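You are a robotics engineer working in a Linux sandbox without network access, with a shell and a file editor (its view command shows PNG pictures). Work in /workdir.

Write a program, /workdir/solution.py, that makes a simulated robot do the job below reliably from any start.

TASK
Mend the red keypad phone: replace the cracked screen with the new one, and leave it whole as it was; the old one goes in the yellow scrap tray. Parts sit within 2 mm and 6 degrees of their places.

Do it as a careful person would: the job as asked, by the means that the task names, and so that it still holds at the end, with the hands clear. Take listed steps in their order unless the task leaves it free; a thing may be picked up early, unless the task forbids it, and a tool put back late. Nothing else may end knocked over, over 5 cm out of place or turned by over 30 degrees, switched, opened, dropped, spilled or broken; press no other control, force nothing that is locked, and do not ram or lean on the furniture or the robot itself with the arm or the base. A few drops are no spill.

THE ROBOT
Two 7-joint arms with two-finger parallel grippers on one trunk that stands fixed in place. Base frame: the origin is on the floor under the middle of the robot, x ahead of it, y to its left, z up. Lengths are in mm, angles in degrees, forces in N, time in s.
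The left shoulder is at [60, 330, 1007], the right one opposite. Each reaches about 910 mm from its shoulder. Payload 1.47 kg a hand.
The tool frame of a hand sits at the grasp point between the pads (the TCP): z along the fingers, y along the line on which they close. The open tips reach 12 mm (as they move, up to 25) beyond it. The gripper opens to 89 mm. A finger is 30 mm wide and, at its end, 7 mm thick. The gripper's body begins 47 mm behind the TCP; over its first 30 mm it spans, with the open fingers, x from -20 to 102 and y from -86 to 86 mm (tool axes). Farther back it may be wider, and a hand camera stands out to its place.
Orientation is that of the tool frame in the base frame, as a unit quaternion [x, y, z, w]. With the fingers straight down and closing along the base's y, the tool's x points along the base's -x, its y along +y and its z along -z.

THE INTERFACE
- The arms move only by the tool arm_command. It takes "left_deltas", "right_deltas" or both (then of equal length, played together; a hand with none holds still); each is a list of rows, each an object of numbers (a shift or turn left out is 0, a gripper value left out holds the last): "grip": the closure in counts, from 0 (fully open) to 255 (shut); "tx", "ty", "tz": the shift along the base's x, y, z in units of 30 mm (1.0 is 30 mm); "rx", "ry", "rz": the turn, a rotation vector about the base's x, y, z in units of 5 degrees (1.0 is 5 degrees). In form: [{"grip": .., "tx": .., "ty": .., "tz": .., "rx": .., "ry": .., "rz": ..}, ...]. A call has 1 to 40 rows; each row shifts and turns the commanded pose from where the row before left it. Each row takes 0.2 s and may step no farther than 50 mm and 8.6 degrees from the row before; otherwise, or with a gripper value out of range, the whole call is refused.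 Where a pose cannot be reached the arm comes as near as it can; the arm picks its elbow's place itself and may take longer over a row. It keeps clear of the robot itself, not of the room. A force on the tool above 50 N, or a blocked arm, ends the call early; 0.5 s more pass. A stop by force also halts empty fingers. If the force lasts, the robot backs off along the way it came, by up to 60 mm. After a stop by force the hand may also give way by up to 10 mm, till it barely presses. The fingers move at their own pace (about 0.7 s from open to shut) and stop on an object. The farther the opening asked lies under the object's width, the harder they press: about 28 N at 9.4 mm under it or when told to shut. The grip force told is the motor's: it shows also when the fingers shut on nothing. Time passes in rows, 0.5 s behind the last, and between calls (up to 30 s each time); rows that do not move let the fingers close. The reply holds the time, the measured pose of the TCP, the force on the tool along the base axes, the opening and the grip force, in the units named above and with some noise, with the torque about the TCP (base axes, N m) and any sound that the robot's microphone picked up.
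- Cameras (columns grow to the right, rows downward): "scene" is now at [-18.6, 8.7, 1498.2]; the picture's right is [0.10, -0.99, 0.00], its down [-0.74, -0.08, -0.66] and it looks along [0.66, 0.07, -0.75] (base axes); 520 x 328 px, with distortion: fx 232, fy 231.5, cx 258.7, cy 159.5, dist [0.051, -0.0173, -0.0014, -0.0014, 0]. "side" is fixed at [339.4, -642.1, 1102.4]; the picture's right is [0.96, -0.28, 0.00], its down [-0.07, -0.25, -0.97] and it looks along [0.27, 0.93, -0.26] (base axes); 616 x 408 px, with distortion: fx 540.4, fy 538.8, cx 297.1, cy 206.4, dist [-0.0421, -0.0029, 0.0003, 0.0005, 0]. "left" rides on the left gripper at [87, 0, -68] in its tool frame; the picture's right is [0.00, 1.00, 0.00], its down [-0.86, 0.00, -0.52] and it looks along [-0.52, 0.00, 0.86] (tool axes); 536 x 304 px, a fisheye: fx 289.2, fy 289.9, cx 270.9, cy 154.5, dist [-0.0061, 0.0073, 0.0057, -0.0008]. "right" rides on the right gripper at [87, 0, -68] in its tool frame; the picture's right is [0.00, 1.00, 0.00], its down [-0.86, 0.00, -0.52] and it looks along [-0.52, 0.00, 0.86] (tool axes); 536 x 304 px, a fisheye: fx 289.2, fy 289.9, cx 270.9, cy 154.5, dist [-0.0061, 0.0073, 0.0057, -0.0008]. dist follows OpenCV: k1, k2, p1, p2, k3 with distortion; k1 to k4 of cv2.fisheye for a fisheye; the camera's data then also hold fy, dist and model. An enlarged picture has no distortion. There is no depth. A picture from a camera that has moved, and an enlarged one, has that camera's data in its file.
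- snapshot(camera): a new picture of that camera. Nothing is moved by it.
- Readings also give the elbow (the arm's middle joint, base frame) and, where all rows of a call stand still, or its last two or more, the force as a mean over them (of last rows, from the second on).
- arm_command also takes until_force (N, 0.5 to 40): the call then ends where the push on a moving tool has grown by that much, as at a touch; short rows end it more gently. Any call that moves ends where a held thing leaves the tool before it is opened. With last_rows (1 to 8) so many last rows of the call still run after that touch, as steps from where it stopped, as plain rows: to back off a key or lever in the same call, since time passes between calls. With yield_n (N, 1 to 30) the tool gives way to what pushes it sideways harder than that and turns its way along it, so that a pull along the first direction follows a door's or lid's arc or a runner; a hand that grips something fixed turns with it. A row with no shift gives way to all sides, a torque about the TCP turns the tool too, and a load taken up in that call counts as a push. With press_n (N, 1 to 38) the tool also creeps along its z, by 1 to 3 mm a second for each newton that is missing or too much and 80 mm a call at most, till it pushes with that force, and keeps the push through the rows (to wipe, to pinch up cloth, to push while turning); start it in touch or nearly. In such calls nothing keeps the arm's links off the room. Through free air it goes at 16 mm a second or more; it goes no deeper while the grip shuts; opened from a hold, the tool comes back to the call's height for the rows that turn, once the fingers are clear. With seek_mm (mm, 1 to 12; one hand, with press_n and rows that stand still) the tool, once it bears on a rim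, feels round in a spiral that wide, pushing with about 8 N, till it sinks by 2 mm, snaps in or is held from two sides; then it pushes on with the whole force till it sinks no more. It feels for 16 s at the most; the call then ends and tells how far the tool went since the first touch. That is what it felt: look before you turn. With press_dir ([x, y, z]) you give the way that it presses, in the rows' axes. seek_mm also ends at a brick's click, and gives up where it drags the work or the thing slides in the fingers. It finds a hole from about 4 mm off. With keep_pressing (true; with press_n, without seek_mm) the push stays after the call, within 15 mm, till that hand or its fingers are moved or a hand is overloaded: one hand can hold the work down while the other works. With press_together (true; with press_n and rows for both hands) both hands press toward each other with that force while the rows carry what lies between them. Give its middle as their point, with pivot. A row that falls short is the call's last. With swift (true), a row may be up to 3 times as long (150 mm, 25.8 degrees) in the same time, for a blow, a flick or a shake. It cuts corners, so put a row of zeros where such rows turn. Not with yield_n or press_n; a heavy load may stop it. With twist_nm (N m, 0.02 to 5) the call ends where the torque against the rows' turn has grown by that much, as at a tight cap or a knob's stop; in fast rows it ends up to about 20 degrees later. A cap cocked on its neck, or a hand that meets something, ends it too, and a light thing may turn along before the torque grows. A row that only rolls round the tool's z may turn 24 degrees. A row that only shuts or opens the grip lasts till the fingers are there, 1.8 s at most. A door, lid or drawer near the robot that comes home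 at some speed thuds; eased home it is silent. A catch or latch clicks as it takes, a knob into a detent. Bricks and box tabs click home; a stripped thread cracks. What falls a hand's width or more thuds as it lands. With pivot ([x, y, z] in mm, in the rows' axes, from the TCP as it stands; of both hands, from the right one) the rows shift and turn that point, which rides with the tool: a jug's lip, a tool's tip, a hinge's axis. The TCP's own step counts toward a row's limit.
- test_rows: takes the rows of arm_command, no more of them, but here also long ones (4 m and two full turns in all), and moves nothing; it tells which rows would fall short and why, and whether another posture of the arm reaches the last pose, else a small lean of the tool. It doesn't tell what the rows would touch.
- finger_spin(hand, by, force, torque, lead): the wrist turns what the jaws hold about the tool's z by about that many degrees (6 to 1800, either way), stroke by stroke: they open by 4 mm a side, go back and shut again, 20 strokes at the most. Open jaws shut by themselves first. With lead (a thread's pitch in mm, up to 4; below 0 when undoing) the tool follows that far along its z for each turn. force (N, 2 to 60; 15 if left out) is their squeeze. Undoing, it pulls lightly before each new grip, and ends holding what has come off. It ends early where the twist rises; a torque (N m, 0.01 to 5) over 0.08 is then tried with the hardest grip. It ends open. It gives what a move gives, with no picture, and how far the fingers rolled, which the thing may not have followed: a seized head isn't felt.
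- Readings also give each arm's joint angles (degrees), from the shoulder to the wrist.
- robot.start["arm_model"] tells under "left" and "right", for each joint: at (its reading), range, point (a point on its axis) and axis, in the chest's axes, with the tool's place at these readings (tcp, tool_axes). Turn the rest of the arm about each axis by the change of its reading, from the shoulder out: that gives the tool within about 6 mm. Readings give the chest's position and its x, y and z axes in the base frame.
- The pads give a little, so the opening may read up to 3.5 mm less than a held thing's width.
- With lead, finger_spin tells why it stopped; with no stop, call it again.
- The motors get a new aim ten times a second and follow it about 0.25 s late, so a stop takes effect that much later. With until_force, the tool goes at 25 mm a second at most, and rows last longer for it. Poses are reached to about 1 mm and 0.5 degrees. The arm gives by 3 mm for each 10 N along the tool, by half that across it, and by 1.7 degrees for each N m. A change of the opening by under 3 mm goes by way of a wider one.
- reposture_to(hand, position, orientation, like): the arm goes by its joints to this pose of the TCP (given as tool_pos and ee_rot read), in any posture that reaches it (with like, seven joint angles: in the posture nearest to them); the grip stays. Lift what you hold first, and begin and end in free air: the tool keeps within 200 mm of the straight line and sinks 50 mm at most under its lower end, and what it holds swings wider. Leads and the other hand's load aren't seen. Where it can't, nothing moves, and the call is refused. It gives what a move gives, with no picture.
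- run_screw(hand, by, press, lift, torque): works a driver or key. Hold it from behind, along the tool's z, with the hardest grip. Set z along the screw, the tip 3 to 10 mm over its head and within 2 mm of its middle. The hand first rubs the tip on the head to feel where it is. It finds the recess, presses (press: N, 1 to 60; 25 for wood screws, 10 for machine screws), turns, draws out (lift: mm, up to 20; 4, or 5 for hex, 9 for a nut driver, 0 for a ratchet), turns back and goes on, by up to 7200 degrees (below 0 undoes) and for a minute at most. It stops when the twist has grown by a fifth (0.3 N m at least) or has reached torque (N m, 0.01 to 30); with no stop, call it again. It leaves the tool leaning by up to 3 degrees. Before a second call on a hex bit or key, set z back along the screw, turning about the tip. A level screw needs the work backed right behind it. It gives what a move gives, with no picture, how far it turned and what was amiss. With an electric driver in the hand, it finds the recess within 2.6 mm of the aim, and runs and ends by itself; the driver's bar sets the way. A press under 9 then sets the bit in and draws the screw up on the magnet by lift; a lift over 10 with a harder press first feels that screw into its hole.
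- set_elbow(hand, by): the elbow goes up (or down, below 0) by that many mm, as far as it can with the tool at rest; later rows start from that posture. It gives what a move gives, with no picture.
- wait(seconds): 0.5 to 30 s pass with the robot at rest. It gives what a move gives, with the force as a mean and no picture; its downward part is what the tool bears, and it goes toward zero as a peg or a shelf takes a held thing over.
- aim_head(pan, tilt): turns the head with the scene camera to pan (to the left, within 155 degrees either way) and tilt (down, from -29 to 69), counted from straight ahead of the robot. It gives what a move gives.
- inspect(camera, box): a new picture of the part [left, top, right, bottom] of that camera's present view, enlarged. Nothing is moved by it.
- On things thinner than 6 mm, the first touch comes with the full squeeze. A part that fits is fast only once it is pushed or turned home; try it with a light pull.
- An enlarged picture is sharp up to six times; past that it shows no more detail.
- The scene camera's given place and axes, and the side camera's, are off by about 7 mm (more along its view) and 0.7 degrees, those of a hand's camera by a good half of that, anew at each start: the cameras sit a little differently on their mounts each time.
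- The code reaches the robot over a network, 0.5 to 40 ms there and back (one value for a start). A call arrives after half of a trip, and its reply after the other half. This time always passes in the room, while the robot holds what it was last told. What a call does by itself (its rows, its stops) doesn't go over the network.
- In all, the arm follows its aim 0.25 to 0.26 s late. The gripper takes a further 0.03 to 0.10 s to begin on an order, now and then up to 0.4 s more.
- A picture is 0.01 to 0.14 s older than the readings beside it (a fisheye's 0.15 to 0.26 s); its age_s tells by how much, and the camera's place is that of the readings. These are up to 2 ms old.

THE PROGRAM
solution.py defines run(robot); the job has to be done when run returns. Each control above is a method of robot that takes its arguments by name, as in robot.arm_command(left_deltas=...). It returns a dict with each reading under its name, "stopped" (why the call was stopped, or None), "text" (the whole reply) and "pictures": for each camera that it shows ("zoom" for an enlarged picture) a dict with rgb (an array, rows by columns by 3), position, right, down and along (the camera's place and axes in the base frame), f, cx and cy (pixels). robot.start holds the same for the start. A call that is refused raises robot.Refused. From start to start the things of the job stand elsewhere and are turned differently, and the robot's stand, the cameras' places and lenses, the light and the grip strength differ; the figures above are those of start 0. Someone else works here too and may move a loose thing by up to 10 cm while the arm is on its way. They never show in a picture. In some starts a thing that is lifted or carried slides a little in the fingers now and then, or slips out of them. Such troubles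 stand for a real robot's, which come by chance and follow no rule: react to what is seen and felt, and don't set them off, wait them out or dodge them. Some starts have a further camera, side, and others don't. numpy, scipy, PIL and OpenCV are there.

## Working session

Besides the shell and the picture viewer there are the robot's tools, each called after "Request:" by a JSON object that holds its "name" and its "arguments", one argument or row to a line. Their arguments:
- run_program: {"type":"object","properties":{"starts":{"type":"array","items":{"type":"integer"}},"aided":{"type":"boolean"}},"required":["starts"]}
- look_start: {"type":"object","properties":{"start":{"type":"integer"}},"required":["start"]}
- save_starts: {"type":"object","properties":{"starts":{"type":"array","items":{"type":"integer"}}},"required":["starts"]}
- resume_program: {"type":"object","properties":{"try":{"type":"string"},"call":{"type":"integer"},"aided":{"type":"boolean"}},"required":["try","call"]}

Start 0 reads:
time_s: 0.0
left_tool_pos: [390.8, 248.0, 1049.0]
left_ee_rot: [0.0, 1.0, 0.0, 0.0]
left_contact_force: [0.5, -1.2, -0.6]
left_wrist_torque: [0.02, 0.01, 0.05]
left_width: 89.0
left_gripper_force: 0.0
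left_joint angles: [20.6, -27.2, -5.4, 129.2, -2.5, 78.0, -163.6]
left_elbow: [-20.0, 364.5, 1289.2]
right_tool_pos: [456.6, -76.4, 1028.1]
right_ee_rot: [0.0, 1.0, 0.0, 0.0]
right_contact_force: [-0.3, -0.2, -1.4]
right_wrist_torque: [-0.03, 0.02, 0.03]
right_width: 89.0
right_gripper_force: 0.0
right_joint angles: [28.6, -1.5, 4.0, 108.6, 0.1, 73.0, -147.4]
right_elbow: [96.6, -305.8, 1300.4]
chest position: [0.1, -0.0, 1007.1]
chest axes: [[1.0, -0.0002, 0.0], [0.0002, 1.0, 0.0], [0.0, 0.0, 1.0]]
head pan, tilt: [5.9, 48.4]
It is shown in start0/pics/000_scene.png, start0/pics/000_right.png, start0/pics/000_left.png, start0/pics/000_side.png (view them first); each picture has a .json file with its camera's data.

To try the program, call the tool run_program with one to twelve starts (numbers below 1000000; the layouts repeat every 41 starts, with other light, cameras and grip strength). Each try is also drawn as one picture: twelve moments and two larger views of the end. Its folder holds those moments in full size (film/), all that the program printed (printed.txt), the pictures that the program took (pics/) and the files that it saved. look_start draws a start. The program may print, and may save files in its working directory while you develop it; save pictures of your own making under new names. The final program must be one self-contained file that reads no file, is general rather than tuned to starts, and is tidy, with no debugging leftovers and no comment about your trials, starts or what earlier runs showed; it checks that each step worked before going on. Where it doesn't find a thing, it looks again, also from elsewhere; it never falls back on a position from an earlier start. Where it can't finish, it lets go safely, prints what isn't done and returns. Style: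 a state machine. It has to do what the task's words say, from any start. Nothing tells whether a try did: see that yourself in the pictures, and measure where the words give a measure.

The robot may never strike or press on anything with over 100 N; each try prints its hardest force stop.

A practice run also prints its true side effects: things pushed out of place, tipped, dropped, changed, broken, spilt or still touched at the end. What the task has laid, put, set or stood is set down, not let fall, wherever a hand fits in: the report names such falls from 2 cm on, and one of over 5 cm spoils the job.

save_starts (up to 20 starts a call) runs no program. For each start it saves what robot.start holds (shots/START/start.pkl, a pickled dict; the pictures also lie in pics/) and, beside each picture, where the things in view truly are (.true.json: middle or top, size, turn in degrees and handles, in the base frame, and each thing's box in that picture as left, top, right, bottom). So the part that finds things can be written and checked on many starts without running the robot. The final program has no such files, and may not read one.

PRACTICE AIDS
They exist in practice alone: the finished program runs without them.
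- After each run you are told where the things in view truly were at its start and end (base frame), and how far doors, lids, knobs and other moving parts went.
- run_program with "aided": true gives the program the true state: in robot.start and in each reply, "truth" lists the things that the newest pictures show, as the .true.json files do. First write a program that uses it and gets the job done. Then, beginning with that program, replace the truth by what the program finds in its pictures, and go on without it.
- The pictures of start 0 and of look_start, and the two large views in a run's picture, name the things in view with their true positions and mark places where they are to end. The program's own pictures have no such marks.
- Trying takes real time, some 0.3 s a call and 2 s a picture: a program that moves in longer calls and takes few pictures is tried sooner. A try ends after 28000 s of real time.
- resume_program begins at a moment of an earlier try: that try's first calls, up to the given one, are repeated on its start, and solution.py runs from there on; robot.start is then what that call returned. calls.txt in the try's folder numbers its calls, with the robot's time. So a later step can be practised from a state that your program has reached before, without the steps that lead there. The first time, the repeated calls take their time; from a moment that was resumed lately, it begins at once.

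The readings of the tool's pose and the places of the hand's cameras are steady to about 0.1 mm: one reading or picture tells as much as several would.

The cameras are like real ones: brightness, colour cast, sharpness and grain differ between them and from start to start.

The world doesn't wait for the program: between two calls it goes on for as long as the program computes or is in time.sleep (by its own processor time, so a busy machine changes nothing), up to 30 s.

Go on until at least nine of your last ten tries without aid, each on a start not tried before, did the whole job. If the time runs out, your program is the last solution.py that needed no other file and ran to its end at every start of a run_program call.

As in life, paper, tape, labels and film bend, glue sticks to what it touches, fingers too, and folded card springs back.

```bash
cd /workdir; ls -laR . | head -60; nproc; free -g; python3 -c "import numpy, scipy, cv2, PIL; print(numpy.__version__, scipy.__version__, cv2.__version__)"; for f in start0/pics/*.json; do echo $f; cat $f; echo; done
```

```text
.:
total 16
drwxr-xr-x  4 agent agent 4096 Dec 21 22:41 .
drwxr-xr-x 22 root  root  4096 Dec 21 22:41 ..
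drwxr-xr-x  2 agent agent 4096 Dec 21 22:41 pics
drwxr-xr-x  3 agent agent 4096 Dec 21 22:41 start0

./pics:
total 8
drwxr-xr-x 2 agent agent 4096 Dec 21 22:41 .
drwxr-xr-x 4 agent agent 4096 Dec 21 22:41 ..

./start0:
total 12
drwxr-xr-x 3 agent agent 4096 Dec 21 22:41 .
drwxr-xr-x 4 agent agent 4096 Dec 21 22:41 ..
drwxr-xr-x 2 agent agent 4096 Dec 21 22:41 pics

./start0/pics:
total 940
drwxr-xr-x 2 agent agent   4096 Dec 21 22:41 .
drwxr-xr-x 3 agent agent   4096 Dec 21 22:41 ..
-rw-r--r-- 1 agent agent    268 Jan  1  1970 000_left.json
-rw-r--r-- 1 agent agent 201193 Jan  1  1970 000_left.png
-rw-r--r-- 1 agent agent    268 Jan  1  1970 000_right.json
-rw-r--r-- 1 agent agent 202092 Jan  1  1970 000_right.png
-rw-r--r-- 1 agent agent    273 Jan  1  1970 000_scene.json
-rw-r--r-- 1 agent agent 224359 Jan  1  1970 000_scene.png
-rw-r--r-- 1 agent agent    274 Jan  1  1970 000_side.json
-rw-r--r-- 1 agent agent 301094 Jan  1  1970 000_side.png
2
               total        used        free      shared  buff/cache   available
Mem:               3           0           3           0           0           3
Swap:              0           0           0
2.3.5 1.16.1 4.12.0
start0/pics/000_left.json
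{"position": [303.0, 249.4, 1116.9], "right": [-0.0003, 1.0, -0.0], "down": [0.8568, 0.0003, 0.5157], "along": [0.5157, 0.0002, -0.8568], "f": 289.2, "cx": 270.9, "cy": 154.5, "fy": 289.9, "dist": [-0.0061, 0.0073, 0.0057, -0.0008], "model": "fisheye", "age_s": 0.249}
start0/pics/000_right.json
{"position": [369.9, -75.8, 1095.9], "right": [0.0003, 1.0, 0.0], "down": [0.8567, -0.0002, 0.5157], "along": [0.5157, -0.0002, -0.8567], "f": 289.2, "cx": 270.9, "cy": 154.5, "fy": 289.9, "dist": [-0.0061, 0.0073, 0.0057, -0.0008], "model": "fisheye", "age_s": 0.232}
start0/pics/000_scene.json
{"position": [-18.6, 8.7, 1498.2], "right": [0.1029, -0.9947, 0.0], "down": [-0.7439, -0.0769, -0.6638], "along": [0.6603, 0.0683, -0.7479], "f": 232.0, "cx": 258.7, "cy": 159.5, "fy": 231.5, "dist": [0.051, -0.0173, -0.0014, -0.0014, 0], "model": "radial", "age_s": 0.082}
start0/pics/000_side.json
{"position": [339.4, -642.1, 1102.4], "right": [0.961, -0.2764, 0.0], "down": [-0.0721, -0.2508, -0.9653], "along": [0.2668, 0.9277, -0.261], "f": 540.4, "cx": 297.1, "cy": 206.4, "fy": 538.8, "dist": [-0.0421, -0.0029, 0.0003, 0.0005, 0], "model": "radial", "age_s": 0.077}
```

View /workdir/start0/pics/000_scene.png

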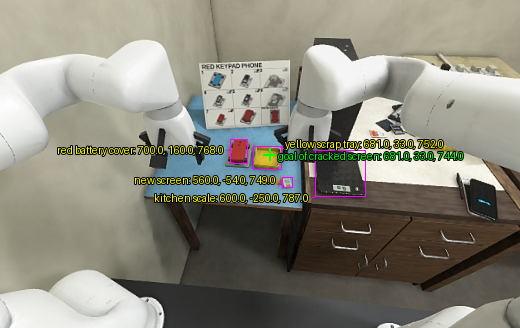

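View /workdir/start0/pics/000_right.png

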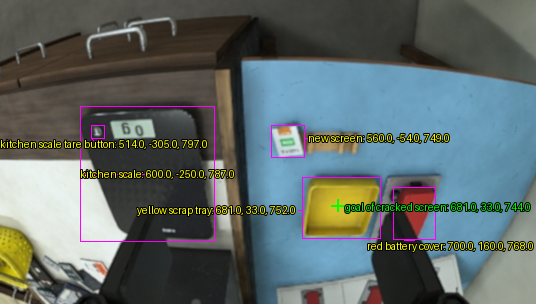

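View /workdir/start0/pics/000_left.png

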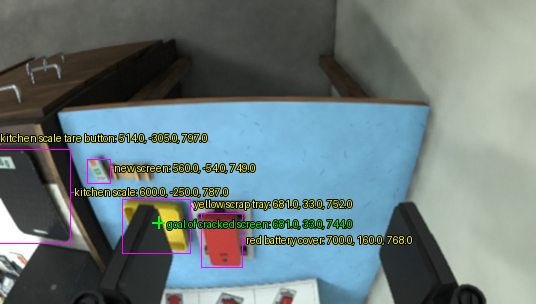

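View /workdir/start0/pics/000_side.png

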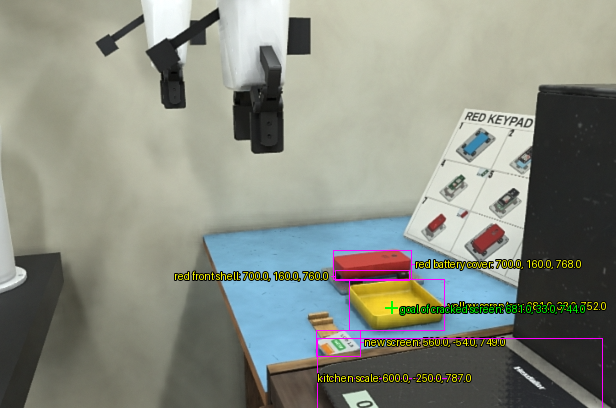

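Request:
{"name": "save_starts", "arguments": {
  "starts": [0,1,2,3,4,5,6,7,8,9,10,11,12,13,14,15,16,17,18,19]
}}

```text
shots/0: start.pkl, pics/000_scene.true.json, pics/000_right.true.json, pics/000_left.true.json, pics/000_side.true.json
shots/1: start.pkl, pics/000_scene.true.json, pics/000_right.true.json, pics/000_left.true.json, pics/000_side.true.json
shots/2: start.pkl, pics/000_scene.true.json, pics/000_right.true.json, pics/000_left.true.json, pics/000_side.true.json
shots/3: start.pkl, pics/000_scene.true.json, pics/000_right.true.json, pics/000_left.true.json, pics/000_side.true.json
shots/4: start.pkl, pics/000_scene.true.json, pics/000_right.true.json, pics/000_left.true.json, pics/000_side.true.json
shots/5: start.pkl, pics/000_scene.true.json, pics/000_right.true.json, pics/000_left.true.json, pics/000_side.true.json
shots/6: start.pkl, pics/000_scene.true.json, pics/000_right.true.json, pics/000_left.true.json, pics/000_side.true.json
shots/7: start.pkl, pics/000_scene.true.json, pics/000_right.true.json, pics/000_left.true.json, pics/000_side.true.json
shots/8: start.pkl, pics/000_scene.true.json, pics/000_right.true.json, pics/000_left.true.json, pics/000_side.true.json
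shots/9: start.pkl, pics/000_scene.true.json, pics/000_right.true.json, pics/000_left.true.json, pics/000_side.true.json
shots/10: start.pkl, pics/000_scene.true.json, pics/000_right.true.json, pics/000_left.true.json, pics/000_side.true.json
shots/11: start.pkl, pics/000_scene.true.json, pics/000_right.true.json, pics/000_left.true.json, pics/000_side.true.json
shots/12: start.pkl, pics/000_scene.true.json, pics/000_right.true.json, pics/000_left.true.json, pics/000_side.true.json
shots/13: start.pkl, pics/000_scene.true.json, pics/000_right.true.json, pics/000_left.true.json, pics/000_side.true.json
shots/14: start.pkl, pics/000_scene.true.json, pics/000_right.true.json, pics/000_left.true.json, pics/000_side.true.json
shots/15: start.pkl, pics/000_scene.true.json, pics/000_right.true.json, pics/000_left.true.json, pics/000_side.true.json
shots/16: start.pkl, pics/000_scene.true.json, pics/000_right.true.json, pics/000_left.true.json, pics/000_side.true.json
shots/17: start.pkl, pics/000_scene.true.json, pics/000_right.true.json, pics/000_left.true.json, pics/000_side.true.json
shots/18: start.pkl, pics/000_scene.true.json, pics/000_right.true.json, pics/000_left.true.json, pics/000_side.true.json
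shots/19: start.pkl, pics/000_scene.true.json, pics/000_right.true.json, pics/000_left.true.json, pics/000_side.true.json
```

```bash
cd /workdir; cat > solution.py <<'EOF'
import numpy as np
def run(robot):
    s = robot.start
    print({k:(v if k not in ('pictures',) else list(v)) for k,v in s.items()})
    r = robot.inspect(camera="scene", box=[195,55,300,135])
    print(r['text'])
    r = robot.inspect(camera="scene", box=[215,125,305,195])
    r = robot.inspect(camera="side", box=[300,230,460,360])
    r = robot.inspect(camera="right", box=[260,110,450,250])
    r = robot.inspect(camera="left", box=[170,190,280,280])
    print(r.keys())
    print({k:v for k,v in r['pictures']['zoom'].items() if k!='rgb'})
EOF
```

```text
(no output)
```

Request:
{"name": "run_program", "arguments": {
  "starts": [0],
  "aided": true
}}

```text
start 0: the program ran to its end; ended at 0 s after 5 calls; force stops 0; side effects: none; picture: runs/002_start0/film.png
truly, at the start (base frame, mm): new screen middle [560.0, -54.0, 749.0], turned -73.0 degrees; red front shell middle [700.0, 160.0, 760.0], turned -90.0 degrees; red battery cover middle [700.0, 160.0, 768.0], turned -90.0 degrees; yellow scrap tray top [681.0, 33.0, 744.0], turned 88.0 degrees; kitchen scale middle [600.0, -250.0, 787.0], turned -90.0 degrees; kitchen scale tare button middle [514.0, -305.0, 797.0], slid to -0.0 (shut 0.0, open 2.0); yellow scrap tray middle [681.0, 33.0, 752.0], turned 88.0 degrees
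truly, at the end (base frame, mm): new screen middle [560.0, -54.0, 749.0], turned -73.0 degrees; red front shell middle [700.0, 160.0, 760.0], turned -90.0 degrees; red battery cover middle [700.0, 160.0, 768.0], turned -90.0 degrees; yellow scrap tray top [681.0, 33.0, 744.0], turned 88.0 degrees; kitchen scale middle [600.0, -250.0, 787.0], turned -90.0 degrees; kitchen scale tare button middle [514.0, -305.0, 797.0], slid to -0.0 (shut 0.0, open 2.0); yellow scrap tray middle [681.0, 33.0, 752.0], turned 88.0 degrees
truly, parts that move: kitchen scale tare button slides from 0 (shut) to 2 (open) mm: -0 at the start, -0 to -0 on the way, -0 at the end
0, 'tilt': 0, 'foot_top_z': [759.0, 777.0]}, {'name': 'yellow scrap tray', 'top': [681.0, 33.0, 744.0], 'size': [100.0, 100.0], 'yaw': 88.0}, {'name': 'kitchen scale', 'centre': [600.0, -250.0, 787.0], 'size': [170.0, 220.0, 18.0], 'yaw': -90.0, 'tilt': 0, 'foot_top_z': [778.0, 796.0]}, {'name': 'kitchen scale tare button', 'centre': [514.0, -305.0, 797.0], 'handles': [[514.0, -305.0, 799.0]], 'moves': 'slides', 'axis': [0.0, 0.0, -1.0], 'now': -0.0, 'shut_open': [0.0, 2.0]}, {'name': 'yellow scrap tray', 'centre': [681.0, 33.0, 752.0], 'size': [110.0, 110.0, 25.0], 'yaw': 88.0, 'tilt': 0, 'foot_top_z': [740.0, 765.0]}], 'pictures': ['scene', 'right', 'left', 'side'], 'arm_model': {'left': {'at': [20.63, -27.2, -5.36, 129.15, -2.5, 77.96, -163.63], 'range': [[-175.0, 175.0], [-116.0, 118.0], [-175.0, 175.0], [-3.0, 181.0], [-175.0, 175.0], [-95.0, 178.0], [-175.0, 175.0]], 'point': [[60.0, 330.0, 0.0], [60.0, 330.0, 0.0], [-65.3, 377.2, 260.6], [-20.1, 365.4, 284.5], [317.7, 269.6, 288.8], [317.7, 269.6, 288.8], [390.6, 248.2, 191.8]], 'axis': [[0.0, 0.0, -1.0], [0.3524, 0.9359, 0.0], [0.4278, -0.1611, -0.8894], [0.273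, 0.9611, -0.0427], [-0.9383, 0.2759, 0.2086], [0.2821, 0.9594, 0.0], [0.0001, 0.0, 1.0]], 'slides': [False, False, False, False, False, False, False], 'tcp': [390.6, 248.2, 42.0], 'tool_axes': [[-1.0, 0.0002, 0.0001], [0.0002, 1.0, 0.0], [-0.0001, 0.0, -1.0]]}, 'right': {'at': [28.55, -1.54, 4.02, 108.57, 0.11, 72.96, -147.45], 'range': [[-175.0, 175.0], [-116.0, 118.0], [-175.0, 175.0], [-3.0, 181.0], [-175.0, 175.0], [-95.0, 178.0], [-175.0, 175.0]], 'point': [[60.0, -330.0, 0.0], [60.0, -330.0, 0.0], [53.1, -333.8, 292.9], [97.3, -305.5, 294.3], [392.4, -117.0, 268.0], [392.4, -117.0, 268.0], [456.5, -76.2, 171.0]], 'axis': [[0.0, 0.0, 1.0], [-0.478, 0.8784, 0.0], [-0.0236, -0.0128, 0.9996], [-0.5384, 0.8427, -0.0019], [0.806, 0.5143, -0.293], [-0.5379, 0.843, 0.0], [0.0, 0.0, -1.0]], 'slides': [False, False, False, False, False, False, False], 'tcp': [456.5, -76.2, 21.2], 'tool_axes': [[-1.0, 0.0003, 0.0], [0.0002, 1.0, 0.0], [0.0, 0.0, -1.0]]}}}
4.14 times; it has an f, cx and cy of its own
dict_keys(['stopped', 'text', '4.37 times; it has an f, cx and cy of its own', 'truth', 'pictures'])
{'position': array([ 302.8,  249.4, 1116.9]), 'right': array([-5.e-04,  1.e+00, -2.e-04]), 'down': array([8.570e-01, 5.000e-04, 5.153e-01]), 'along': array([ 5.153e-01,  2.000e-04, -8.570e-01]), 'f': 1264.2, 'cx': 493.4, 'cy': -116.3, 'age_s': 0.244}
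```

```bash
cd /workdir; ls -R runs | head -50; head -c 3000 runs/002_start0/printed.txt; echo; cat shots/0/pics/000_side.true.json; echo; cat runs/002_start0/calls.txt
```

```text
runs:
002_start0

runs/002_start0:
calls.txt
film
film.png
pics
printed.txt
solution.py

runs/002_start0/film:
00_0s.png
01_0s.png
02_0s.png
03_0s.png
04_0s.png
05_0s.png
06_0s.png
07_0s.png
08_0s.png
09_0s.png
10_0s.png
11_0s.png

runs/002_start0/pics:
000_left.json
000_left.png
000_right.json
000_right.png
000_scene.json
000_scene.png
000_side.json
000_side.png
001_zoom.json
001_zoom.png
002_zoom.json
002_zoom.png
003_zoom.json
003_zoom.png
004_zoom.json
004_zoom.png
005_zoom.json
005_zoom.png
{'stopped': None, 'text': 'time_s: 0.0\nleft_tool_pos: [390.8, 248.0, 1049.0]\nleft_ee_rot: [0.0, 1.0, 0.0, 0.0]\nleft_contact_force: [0.5, -1.2, -0.6]\nleft_wrist_torque: [0.02, 0.01, 0.05]\nleft_width: 89.0\nleft_gripper_force: 0.0\nleft_joint angles: [20.6, -27.2, -5.4, 129.2, -2.5, 78.0, -163.6]\nleft_elbow: [-20.0, 364.5, 1289.2]\nright_tool_pos: [456.6, -76.4, 1028.1]\nright_ee_rot: [0.0, 1.0, 0.0, 0.0]\nright_contact_force: [-0.3, -0.2, -1.4]\nright_wrist_torque: [-0.03, 0.02, 0.03]\nright_width: 89.0\nright_gripper_force: 0.0\nright_joint angles: [28.6, -1.5, 4.0, 108.6, 0.1, 73.0, -147.4]\nright_elbow: [96.6, -305.8, 1300.4]\nchest position: [0.1, -0.0, 1007.1]\nchest axes: [[1.0, -0.0002, 0.0], [0.0002, 1.0, 0.0], [0.0, 0.0, 1.0]]\nhead pan, tilt: [5.9, 48.4]', 'time_s': 0.0, 'left_tool_pos': [390.8, 248.0, 1049.0], 'left_ee_rot': [0.0, 1.0, 0.0, 0.0], 'left_contact_force': [0.5, -1.2, -0.6], 'left_wrist_torque': [0.02, 0.01, 0.05], 'left_width': 89.0, 'left_gripper_force': 0.0, 'left_joint angles': [20.6, -27.2, -5.4, 129.2, -2.5, 78.0, -163.6], 'left_elbow': [-20.0, 364.5, 1289.2], 'right_tool_pos':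 [456.6, -76.4, 1028.1], 'right_ee_rot': [0.0, 1.0, 0.0, 0.0], 'right_contact_force': [-0.3, -0.2, -1.4], 'right_wrist_torque': [-0.03, 0.02, 0.03], 'right_width': 89.0, 'right_gripper_force': 0.0, 'right_joint angles': [28.6, -1.5, 4.0, 108.6, 0.1, 73.0, -147.4], 'right_elbow': [96.6, -305.8, 1300.4], 'chest position': [0.1, -0.0, 1007.1], 'chest axes': [[1.0, -0.0002, 0.0], [0.0002, 1.0, 0.0], [0.0, 0.0, 1.0]], 'head pan, tilt': [5.9, 48.4], 'truth': [{'name': 'new screen', 'centre': [560.0, -54.0, 749.0], 'size': [36.0, 44.0, 5.0], 'yaw': -73.0, 'tilt': 17, 'foot_top_z': [740.0, 758.0]}, {'name': 'red front shell', 'centre': [700.0, 160.0, 760.0], 'size': [54.0, 120.0, 11.0], 'yaw': -90.0, 'tilt': 0, 'foot_top_z': [754.0, 765.0]}, {'name': 'red battery cover', 'centre': [700.0, 160.0, 768.0], 'size': [59.0, 125.0, 19.0], 'yaw': -90.0, 'tilt': 0, 'foot_top_z': [759.0, 777.0]}, {'name': 'yellow scrap tray', 'top': [681.0, 33.0, 744.0], 'size': [100.0, 100.0], 'yaw': 88.0}, {'name': 'kitchen scale', 'centre': [600.0, -250.0, 787.0], 'size': [170.0, 220.0, 18.0], 'yaw': -90.0, 'tilt': 0, 'foot_top_z': [778.0, 796.0]}, {'name': 'kitchen scale tare button', 'centre': [514.0, -305.0, 797.0], 'handles': [[514.0, -305.0, 799.0]], 'moves': 'slides', 'axis': [0.0, 0.0, -1.0], 'now': -0.0, 'shut_open': [0.0, 2.0]}, {'name': 'yellow scrap tray', 'centre': [681.0, 33.0, 752.0], 'size': [110.0, 110.0, 25.0], 'yaw': 88.0, 'tilt': 0, 'foot_top_z': [740.0, 765.0]}], 'pictures': ['scene', 'right', 'left', 'side'], 'arm_model': {'left': {'at': [20.63, -27.2, -5.36, 129.15, -2.5, 77.96, -163.63], 'range': [[-175.0, 175.0], [-116.0, 118.0], [-175.0, 175.0], [-3.0, 181.0], [-175.0, 175.0], [-95.0, 178.0], [-175.0, 175.0]], 'point': [[60.0, 330.0, 0.0], [60.0, 330.0, 0.0], [-65.3, 377.2, 260.6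], [-20.1, 365.4, 284.5], [317.7, 269.6, 288.8], [317.7, 269.6, 288.8
{"time_s": 0.0, "things": [{"name": "new screen", "centre": [560.0, -54.0, 749.0], "size": [36.0, 44.0, 5.0], "yaw": -73.0, "tilt": 17, "foot_top_z": [740.0, 758.0], "box": [316, 330, 360, 356]}, {"name": "red front shell", "centre": [700.0, 160.0, 760.0], "size": [54.0, 120.0, 11.0], "yaw": -90.0, "tilt": 0, "foot_top_z": [754.0, 765.0], "box": [335, 270, 409, 280]}, {"name": "red battery cover", "centre": [700.0, 160.0, 768.0], "size": [59.0, 125.0, 19.0], "yaw": -90.0, "tilt": 0, "foot_top_z": [759.0, 777.0], "box": [333, 250, 411, 279]}, {"name": "yellow scrap tray", "top": [681.0, 33.0, 744.0], "size": [100.0, 100.0], "yaw": 88.0}, {"name": "kitchen scale", "centre": [600.0, -250.0, 787.0], "size": [170.0, 220.0, 18.0], "yaw": -90.0, "tilt": 0, "foot_top_z": [778.0, 796.0], "box": [317, 338, 602, 423]}, {"name": "kitchen scale tare button", "centre": [514.0, -305.0, 797.0], "handles": [[514.0, -305.0, 799.0]], "moves": "slides", "axis": [0.0, 0.0, -1.0], "now": -0.0, "shut_open": [0.0, 2.0]}, {"name": "yellow scrap tray", "centre": [681.0, 33.0, 752.0], "size": [110.0, 110.0, 25.0], "yaw": 88.0, "tilt": 0, "foot_top_z": [740.0, 765.0], "box": [349, 279, 444, 330]}]}
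1 0.1 s inspect
2 0.1 s inspect
3 0.1 s inspect
4 0.1 s inspect
5 0.2 s inspect
```

View /workdir/runs/002_start0/pics/001_zoom.png

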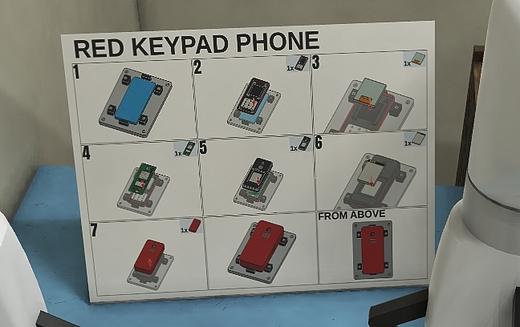

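View /workdir/runs/002_start0/pics/003_zoom.png

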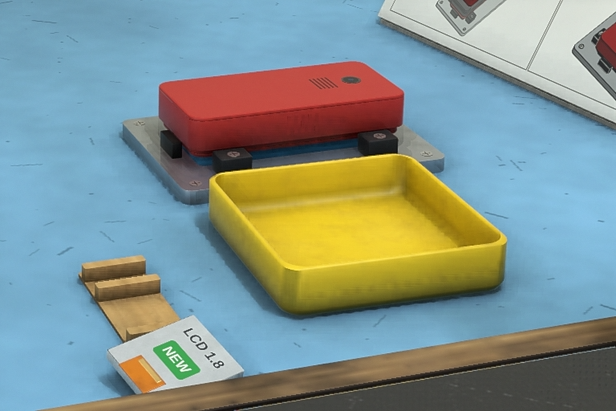

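View /workdir/runs/002_start0/pics/004_zoom.png

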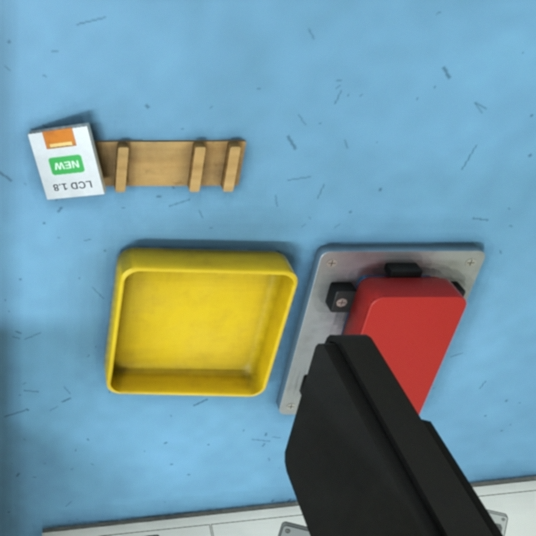

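View /workdir/runs/002_start0/film.png

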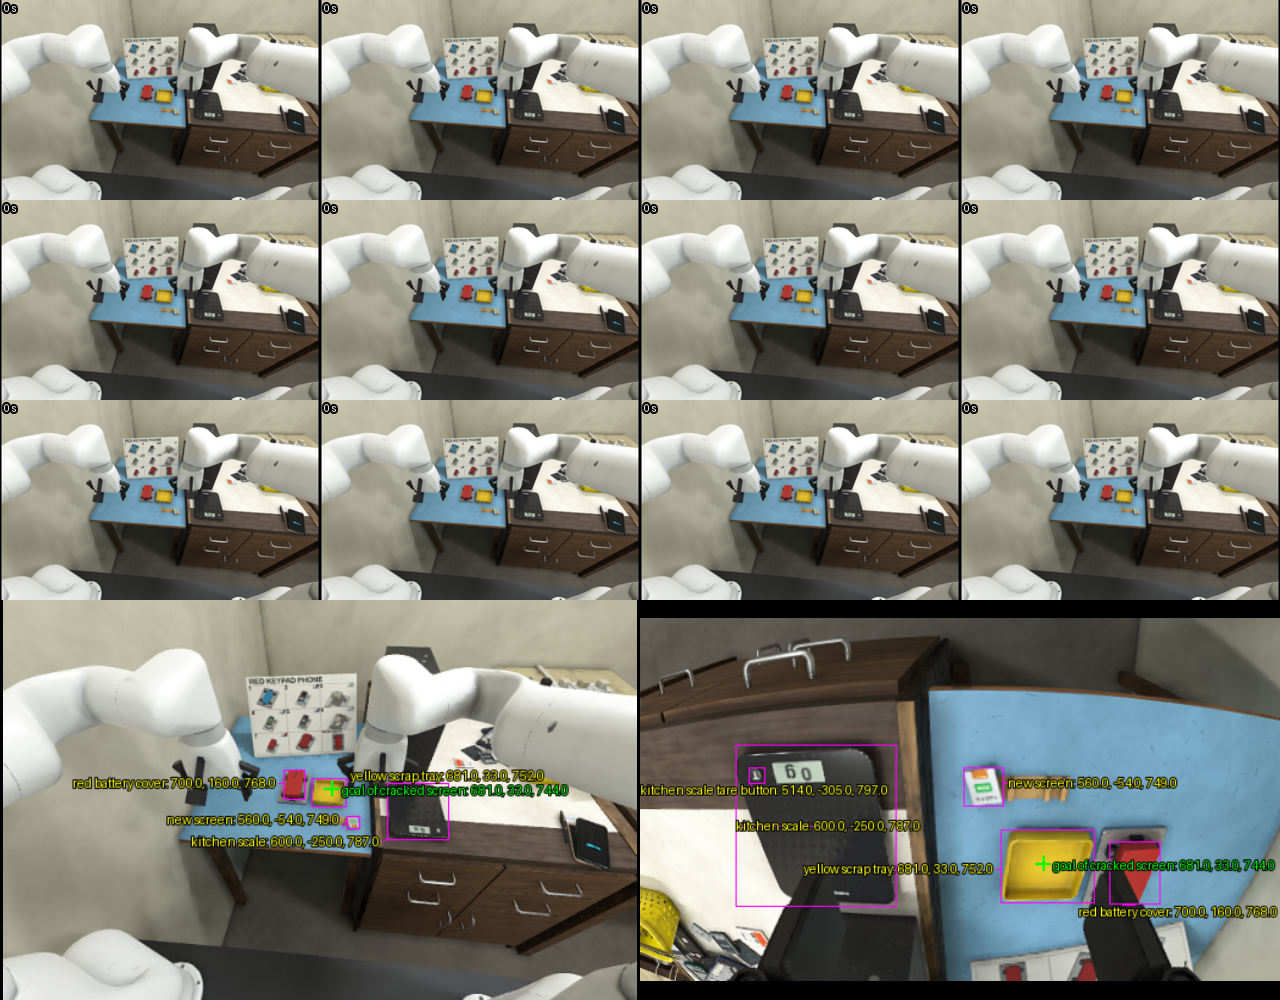

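```bash
cd /workdir; cat > ov.py <<'EOF'
import pickle, json, glob, sys, numpy as np
from PIL import Image, ImageDraw
ss = [int(a) for a in sys.argv[1:]]
for s in ss:
    d = pickle.load(open(f'shots/{s}/start.pkl','rb'))
    things={}
    for f in glob.glob(f'shots/{s}/pics/*.true.json'):
        for t in json.load(open(f))['things']:
            if 'centre' in t: things[t['name']]=t
    print(s, list(d['pictures']), 'L',d['left_tool_pos'],'R',d['right_tool_pos'], d['head pan, tilt'], d['chest position'], d['pictures']['scene']['rgb'].shape, d['pictures']['scene']['f'], d['pictures']['left']['rgb'].shape, d['pictures']['left']['f'])
    for n,t in things.items():
        print('    ',n,t['centre'],t.get('size'),t.get('yaw'),t.get('tilt'))
W,H=520,328
for k in range(0,len(ss),12):
    im=Image.new('RGB',(W*3,H*4))
    for i,s in enumerate(ss[k:k+12]):
        d = pickle.load(open(f'shots/{s}/start.pkl','rb'))
        p=Image.fromarray(d['pictures']['scene']['rgb']).resize((W,H))
        ImageDraw.Draw(p).text((5,5),str(s),fill=(255,0,0))
        im.paste(p,((i%3)*W,(i//3)*H))
    im.save(f'pics/ov{k//12}.png')
EOF
python3 ov.py $(seq 0 19)
```

```text
0 ['scene', 'right', 'left', 'side'] L [390.8, 248.0, 1049.0] R [456.6, -76.4, 1028.1] [5.9, 48.4] [0.1, -0.0, 1007.1] (328, 520, 3) 232.0 (304, 536, 3) 289.2
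     new screen [560.0, -54.0, 749.0] [36.0, 44.0, 5.0] -73.0 17
     red front shell [700.0, 160.0, 760.0] [54.0, 120.0, 11.0] -90.0 0
     red battery cover [700.0, 160.0, 768.0] [59.0, 125.0, 19.0] -90.0 0
     kitchen scale [600.0, -250.0, 787.0] [170.0, 220.0, 18.0] -90.0 0
     kitchen scale tare button [514.0, -305.0, 797.0] None None None
     yellow scrap tray [681.0, 33.0, 752.0] [110.0, 110.0, 25.0] 88.0 0
1 ['scene', 'right', 'left', 'side'] L [532.8, 375.0, 1045.3] R [377.8, -103.1, 1072.7] [0.7, 50.6] [-0.0, -0.1, 1007.0] (328, 520, 3) 249.6 (304, 536, 3) 289.2
     new screen [520.0, 83.0, 742.0] [36.0, 44.0, 5.0] -126.0 0
     red front shell [700.0, 160.0, 760.0] [54.0, 120.0, 11.0] -90.0 0
     red battery cover [700.0, 160.0, 768.0] [59.0, 125.0, 19.0] -90.0 0
     kitchen scale tare button [514.0, -305.0, 797.0] None None None
     kitchen scale [600.0, -250.0, 787.0] [170.0, 220.0, 18.0] -90.0 0
2 ['scene', 'right', 'left', 'side'] L [364.5, 285.3, 1088.2] R [389.3, -42.5, 1060.5] [16.9, 51.7] [-0.1, 0.1, 1007.1] (328, 520, 3) 248.3 (304, 536, 3) 289.2
     new screen [439.0, 136.0, 749.0] [36.0, 44.0, 5.0] -97.0 16
     red front shell [600.0, 260.0, 760.0] [54.0, 120.0, 11.0] -90.0 0
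     red battery cover [600.0, 260.0, 768.0] [59.0, 125.0, 19.0] -90.0 0
     kitchen scale tare button [414.0, -205.0, 797.0] None None None
     kitchen scale [500.0, -150.0, 787.0] [170.0, 220.0, 18.0] -90.0 0
     yellow scrap tray [620.0, 95.0, 752.0] [110.0, 110.0, 25.0] -90.0 0
     bottom left small parts cabinet drawer [704.0, -130.0, 807.0] None None None
3 ['scene', 'right', 'left', 'side'] L [504.0, 433.1, 1043.3] R [461.9, -30.0, 999.4] [16.8, 47.4] [0.1, -0.0, 1007.0] (328, 520, 3) 217.1 (304, 536, 3) 289.2
     new screen [561.0, 122.0, 751.0] [36.0, 44.0, 5.0] -97.0 0
     red front shell [700.0, 260.0, 760.0] [54.0, 120.0, 11.0] -90.0 0
     red battery cover [700.0, 260.0, 768.0] [59.0, 125.0, 19.0] -90.0 0
     kitchen scale tare button [514.0, -205.0, 797.0] None None None
     kitchen scale [600.0, -150.0, 787.0] [170.0, 220.0, 18.0] -90.0 0
     yellow scrap tray [699.0, 103.0, 752.0] [110.0, 110.0, 25.0] -173.0 0
     top left drawer [575.0, -216.0, 649.0] None None None
4 ['scene', 'right', 'left', 'side'] L [479.2, 235.4, 982.8] R [447.9, -116.9, 1001.1] [24.7, 39.7] [-0.1, 0.1, 1007.2] (328, 520, 3) 223.0 (304, 536, 3) 289.2
     new screen [578.0, -51.0, 749.0] [36.0, 44.0, 5.0] -91.0 23
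     red battery cover [700.0, 160.0, 768.0] [59.0, 125.0, 19.0] -90.0 0
     kitchen scale tare button [514.0, -305.0, 797.0] None None None
     kitchen scale [600.0, -250.0, 787.0] [170.0, 220.0, 18.0] -90.0 0
     top left small parts cabinet drawer [804.0, -230.0, 1026.0] None None None
     second left small parts cabinet drawer [804.0, -230.0, 953.0] None None None
     third left small parts cabinet drawer [804.0, -230.0, 880.0] None None None
     yellow scrap tray [719.0, 31.0, 752.0] [110.0, 110.0, 25.0] -54.0 0
     bottom left small parts cabinet drawer [804.0, -230.0, 807.0] None None None
     top left drawer [575.0, -316.0, 649.0] None None None
5 ['scene', 'right', 'left', 'side'] L [490.9, 358.9, 1057.5] R [390.2, -34.2, 1051.9] [13.5, 55.2] [0.0, 0.0, 1007.1] (328, 520, 3) 203.1 (304, 536, 3) 289.2
     new screen [391.0, 103.0, 742.0] [36.0, 44.0, 5.0] -98.0 0
     red front shell [550.0, 160.0, 760.0] [54.0, 120.0, 11.0] -90.0 0
     red battery cover [550.0, 160.0, 768.0] [59.0, 125.0, 19.0] -90.0 0
     kitchen scale [450.0, -250.0, 787.0] [170.0, 220.0, 18.0] -90.0 0
     yellow scrap tray [557.0, 18.0, 752.0] [110.0, 110.0, 25.0] -164.0 0
     kitchen scale tare button [364.0, -305.0, 797.0] None None None
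     phone leaflet [786.0, 131.0, 873.0] [420.0, 193.0, 265.0] -82.0 0
6 ['scene', 'right', 'left', 'side'] L [382.1, 261.0, 1088.9] R [484.3, -129.5, 989.6] [11.8, 46.7] [0.2, 0.2, 1006.9] (328, 520, 3) 239.3 (304, 536, 3) 289.2
     new screen [612.0, 94.0, 742.0] [36.0, 44.0, 5.0] -100.0 0
     red front shell [700.0, 210.0, 760.0] [54.0, 120.0, 11.0] -90.0 0
     red battery cover [700.0, 210.0, 768.0] [59.0, 125.0, 19.0] -90.0 0
     kitchen scale tare button [514.0, -255.0, 797.0] None None None
     kitchen scale [600.0, -200.0, 787.0] [170.0, 220.0, 18.0] -90.0 0
     top left small parts cabinet drawer [804.0, -180.0, 1026.0] None None None
     second left small parts cabinet drawer [804.0, -180.0, 953.0] None None None
     third left small parts cabinet drawer [804.0, -180.0, 880.0] None None None
     top left drawer [575.0, -266.0, 649.0] None None None
     yellow scrap tray [720.0, 45.0, 752.0] [110.0, 110.0, 25.0] -90.0 0
     top second small parts cabinet drawer [901.0, -180.0, 1026.0] None None None
     second second small parts cabinet drawer [901.0, -180.0, 953.0] None None None
     gold SIM tray [901.0, -198.0, 1010.0] [31.0, 18.0, 2.0] -80.0 0
     third second small parts cabinet drawer [901.0, -180.0, 880.0] None None None
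7 ['scene', 'right', 'left', 'side'] L [414.4, 206.5, 1077.7] R [446.5, -121.6, 1056.2] [-1.1, 49.1] [0.0, -0.1, 1006.9] (328, 520, 3) 207.7 (304, 536, 3) 289.2
     new screen [535.0, -19.0, 748.0] [36.0, 44.0, 5.0] -91.0 14
     red front shell [700.0, 160.0, 760.0] [54.0, 120.0, 11.0] -90.0 0
     red battery cover [700.0, 160.0, 768.0] [59.0, 125.0, 19.0] -90.0 0
     kitchen scale tare button [514.0, -305.0, 797.0] None None None
     kitchen scale [600.0, -250.0, 787.0] [170.0, 220.0, 18.0] -90.0 0
     yellow scrap tray [720.0, -5.0, 752.0] [110.0, 110.0, 25.0] -90.0 0
8 ['scene', 'right', 'left', 'side'] L [450.1, 283.8, 1003.3] R [450.6, -105.2, 1016.9] [15.6, 49.6] [0.1, 0.1, 1007.0] (328, 520, 3) 215.5 (304, 536, 3) 289.2
     new screen [520.0, 178.0, 742.0] [36.0, 44.0, 5.0] -118.0 0
     red front shell [700.0, 210.0, 760.0] [54.0, 120.0, 11.0] -90.0 0
     red battery cover [700.0, 210.0, 768.0] [59.0, 125.0, 19.0] -90.0 0
     kitchen scale tare button [514.0, -255.0, 797.0] None None None
     kitchen scale [600.0, -200.0, 787.0] [170.0, 220.0, 18.0] -90.0 0
     yellow scrap tray [720.0, 45.0, 752.0] [110.0, 110.0, 25.0] -90.0 0
     top left drawer [575.0, -266.0, 649.0] None None None
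9 ['scene', 'right', 'left', 'side'] L [525.2, 369.3, 1043.4] R [447.0, -119.7, 1024.2] [26.9, 48.2] [0.1, -0.1, 1007.1] (328, 520, 3) 233.4 (304, 536, 3) 289.2
     new screen [433.0, 145.0, 742.0] [36.0, 44.0, 5.0] -87.0 0
     red front shell [600.0, 160.0, 760.0] [54.0, 120.0, 11.0] -90.0 0
     red battery cover [600.0, 160.0, 768.0] [59.0, 125.0, 19.0] -90.0 0
     kitchen scale [500.0, -250.0, 787.0] [170.0, 220.0, 18.0] -90.0 0
     kitchen scale tare button [414.0, -305.0, 797.0] None None None
     yellow scrap tray [620.0, -5.0, 752.0] [110.0, 110.0, 25.0] -90.0 0
     top left drawer [475.0, -316.0, 649.0] None None None
     phone leaflet [862.0, 206.0, 873.0] [420.0, 193.0, 265.0] -89.0 0
10 ['scene', 'right', 'left', 'side'] L [414.2, 336.9, 1031.1] R [389.0, -46.2, 1051.0] [12.7, 49.2] [0.0, -0.2, 1006.9] (328, 520, 3) 265.7 (304, 536, 3) 289.2
     new screen [531.0, 169.0, 742.0] [36.0, 44.0, 5.0] -104.0 0
     red front shell [650.0, 210.0, 760.0] [54.0, 120.0, 11.0] -90.0 0
     red battery cover [650.0, 210.0, 768.0] [59.0, 125.0, 19.0] -90.0 0
     kitchen scale tare button [464.0, -255.0, 797.0] None None None
     kitchen scale [550.0, -200.0, 787.0] [170.0, 220.0, 18.0] -90.0 0
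     yellow scrap tray [612.0, 31.0, 752.0] [110.0, 110.0, 25.0] 91.0 0
11 ['scene', 'right', 'left', 'side'] L [417.2, 325.1, 1024.6] R [388.9, -47.1, 1048.3] [10.4, 47.3] [-0.1, -0.0, 1006.9] (328, 520, 3) 236.2 (304, 536, 3) 289.2
     new screen [579.0, 150.0, 742.0] [36.0, 44.0, 5.0] -56.0 0
     red front shell [700.0, 210.0, 760.0] [54.0, 120.0, 11.0] -90.0 0
     red battery cover [700.0, 210.0, 768.0] [59.0, 125.0, 19.0] -90.0 0
     kitchen scale tare button [514.0, -255.0, 797.0] None None None
     kitchen scale [600.0, -200.0, 787.0] [170.0, 220.0, 18.0] -90.0 0
     top left small parts cabinet drawer [805.0, -180.0, 1026.0] None None None
     second left small parts cabinet drawer [805.0, -180.0, 953.0] None None None
12 ['scene', 'right', 'left', 'side'] L [383.2, 259.8, 1081.4] R [457.5, -70.1, 979.3] [0.5, 38.9] [0.1, 0.1, 1006.7] (328, 520, 3) 267.8 (304, 536, 3) 289.2
     new screen [676.0, 29.0, 742.0] [36.0, 44.0, 5.0] -91.0 0
     red front shell [750.0, 260.0, 760.0] [54.0, 120.0, 11.0] -90.0 0
     red battery cover [750.0, 260.0, 768.0] [59.0, 125.0, 19.0] -90.0 0
     kitchen scale tare button [564.0, -205.0, 797.0] None None None
     kitchen scale [650.0, -150.0, 787.0] [170.0, 220.0, 18.0] -90.0 0
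     top left drawer [625.0, -216.0, 649.0] None None None
     second left small parts cabinet drawer [855.0, -130.0, 953.0] None None None
     top left small parts cabinet drawer [855.0, -130.0, 1026.0] None None None
     third left small parts cabinet drawer [855.0, -130.0, 880.0] None None None
     yellow scrap tray [739.0, 151.0, 752.0] [110.0, 110.0, 25.0] 91.0 0
     bottom left small parts cabinet drawer [855.0, -130.0, 807.0] None None None
13 ['scene', 'right', 'left', 'side'] L [401.3, 352.0, 1038.2] R [382.4, -84.6, 1066.9] [-0.5, 55.8] [-0.0, -0.1, 1007.3] (328, 520, 3) 234.8 (304, 536, 3) 289.2
     new screen [415.0, 112.0, 742.0] [36.0, 44.0, 5.0] -93.0 0
     red front shell [550.0, 160.0, 760.0] [54.0, 120.0, 11.0] -90.0 0
     red battery cover [550.0, 160.0, 768.0] [59.0, 125.0, 19.0] -90.0 0
     kitchen scale [450.0, -250.0, 787.0] [170.0, 220.0, 18.0] -90.0 0
     kitchen scale tare button [364.0, -305.0, 797.0] None None None
     third left small parts cabinet drawer [655.0, -230.0, 880.0] None None None
     yellow scrap tray [543.0, 33.0, 752.0] [110.0, 110.0, 25.0] -158.0 0
     bottom left small parts cabinet drawer [655.0, -230.0, 807.0] None None None
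14 ['scene', 'right', 'left', 'side'] L [460.2, 343.4, 1019.5] R [384.4, -74.1, 1073.2] [0.4, 51.4] [-0.0, -0.1, 1007.1] (328, 520, 3) 256.9 (304, 536, 3) 289.2
     new screen [494.0, 115.0, 742.0] [36.0, 44.0, 5.0] -72.0 0
     red front shell [650.0, 160.0, 760.0] [54.0, 120.0, 11.0] -90.0 0
     red battery cover [650.0, 160.0, 768.0] [59.0, 125.0, 19.0] -90.0 0
     kitchen scale tare button [464.0, -305.0, 797.0] None None None
     kitchen scale [550.0, -250.0, 787.0] [170.0, 220.0, 18.0] -90.0 0
     yellow scrap tray [614.0, 28.0, 752.0] [110.0, 110.0, 25.0] -1.0 0
15 ['scene', 'right', 'left', 'side'] L [427.4, 430.8, 1089.1] R [529.2, 0.7, 1001.5] [12.6, 52.1] [0.0, -0.2, 1006.9] (328, 520, 3) 198.8 (304, 536, 3) 289.2
     new screen [438.0, 223.0, 742.0] [36.0, 44.0, 5.0] -85.0 0
     red front shell [600.0, 260.0, 760.0] [54.0, 120.0, 11.0] -90.0 0
     red battery cover [600.0, 260.0, 768.0] [59.0, 125.0, 19.0] -90.0 0
     third left small parts cabinet drawer [705.0, -130.0, 880.0] None None None
     kitchen scale [500.0, -150.0, 787.0] [170.0, 220.0, 18.0] -90.0 0
     yellow scrap tray [571.0, 123.0, 752.0] [110.0, 110.0, 25.0] 93.0 0
     bottom left small parts cabinet drawer [705.0, -130.0, 807.0] None None None
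     kitchen scale tare button [414.0, -205.0, 797.0] None None None
     top left drawer [475.0, -216.0, 649.0] None None None
16 ['scene', 'right', 'left', 'side'] L [465.4, 306.7, 985.0] R [457.3, -71.5, 1036.4] [3.5, 50.6] [-0.1, 0.1, 1007.0] (328, 520, 3) 199.1 (304, 536, 3) 289.2
     new screen [503.0, 33.0, 751.0] [36.0, 44.0, 5.0] -122.0 0
     red front shell [650.0, 160.0, 760.0] [54.0, 120.0, 11.0] -90.0 0
     red battery cover [650.0, 160.0, 768.0] [59.0, 125.0, 19.0] -90.0 0
     kitchen scale [550.0, -250.0, 787.0] [170.0, 220.0, 18.0] -90.0 0
     kitchen scale tare button [464.0, -305.0, 797.0] None None None
     yellow scrap tray [656.0, 42.0, 752.0] [110.0, 110.0, 25.0] 83.0 0
     phone leaflet [867.0, 216.0, 873.0] [420.0, 193.0, 265.0] -87.0 0
17 ['scene', 'right', 'left', 'side'] L [405.2, 223.8, 1069.4] R [449.8, -108.4, 982.1] [8.8, 46.9] [0.0, -0.2, 1007.1] (328, 520, 3) 204.5 (304, 536, 3) 289.2
     new screen [620.0, -57.0, 742.0] [36.0, 44.0, 5.0] -95.0 0
     red front shell [700.0, 160.0, 760.0] [54.0, 120.0, 11.0] -90.0 0
     red battery cover [700.0, 160.0, 768.0] [59.0, 125.0, 19.0] -90.0 0
     kitchen scale tare button [514.0, -305.0, 797.0] None None None
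     kitchen scale [600.0, -250.0, 787.0] [170.0, 220.0, 18.0] -90.0 0
     yellow scrap tray [720.0, -5.0, 752.0] [110.0, 110.0, 25.0] -90.0 0
     third left small parts cabinet drawer [805.0, -230.0, 880.0] None None None
     top left drawer [575.0, -316.0, 649.0] None None None
     bottom left small parts cabinet drawer [805.0, -230.0, 807.0] None None None
18 ['scene', 'right', 'left', 'side'] L [452.3, 283.8, 993.8] R [458.3, -64.2, 1043.9] [8.4, 48.5] [0.2, -0.0, 1007.2] (328, 520, 3) 220.9 (304, 536, 3) 289.2
     new screen [553.0, 102.0, 742.0] [36.0, 44.0, 5.0] -64.0 0
     red front shell [700.0, 160.0, 760.0] [54.0, 120.0, 11.0] -90.0 0
     red battery cover [700.0, 160.0, 768.0] [59.0, 125.0, 19.0] -90.0 0
     kitchen scale [600.0, -250.0, 787.0] [170.0, 220.0, 18.0] -90.0 0
     kitchen scale tare button [514.0, -305.0, 797.0] None None None
     yellow scrap tray [720.0, -5.0, 752.0] [110.0, 110.0, 25.0] -90.0 0
19 ['scene', 'right', 'left', 'side'] L [451.8, 283.3, 1021.4] R [449.4, -110.5, 1031.0] [11.3, 52.4] [-0.1, 0.0, 1007.0] (328, 520, 3) 252.1 (304, 536, 3) 289.2
     new screen [446.0, 127.0, 742.0] [36.0, 44.0, 5.0] -78.0 0
     red front shell [600.0, 160.0, 760.0] [54.0, 120.0, 11.0] -90.0 0
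     red battery cover [600.0, 160.0, 768.0] [59.0, 125.0, 19.0] -90.0 0
     top left small parts cabinet drawer [704.0, -230.0, 1026.0] None None None
     kitchen scale [500.0, -250.0, 787.0] [170.0, 220.0, 18.0] -90.0 0
     second left small parts cabinet drawer [704.0, -230.0, 953.0] None None None
     kitchen scale tare button [414.0, -305.0, 797.0] None None None
     third left small parts cabinet drawer [704.0, -230.0, 880.0] None None None
     yellow scrap tray [568.0, 27.0, 752.0] [110.0, 110.0, 25.0] -179.0 0
     bottom left small parts cabinet drawer [704.0, -230.0, 807.0] None None None
     top second small parts cabinet drawer [801.0, -230.0, 1026.0] None None None
     second second small parts cabinet drawer [801.0, -230.0, 953.0] None None None
     third second small parts cabinet drawer [801.0, -230.0, 880.0] None None None
     phone leaflet [819.0, 168.0, 873.0] [420.0, 193.0, 265.0] -79.0 0
     bottom second small parts cabinet drawer [801.0, -230.0, 807.0] None None None
```

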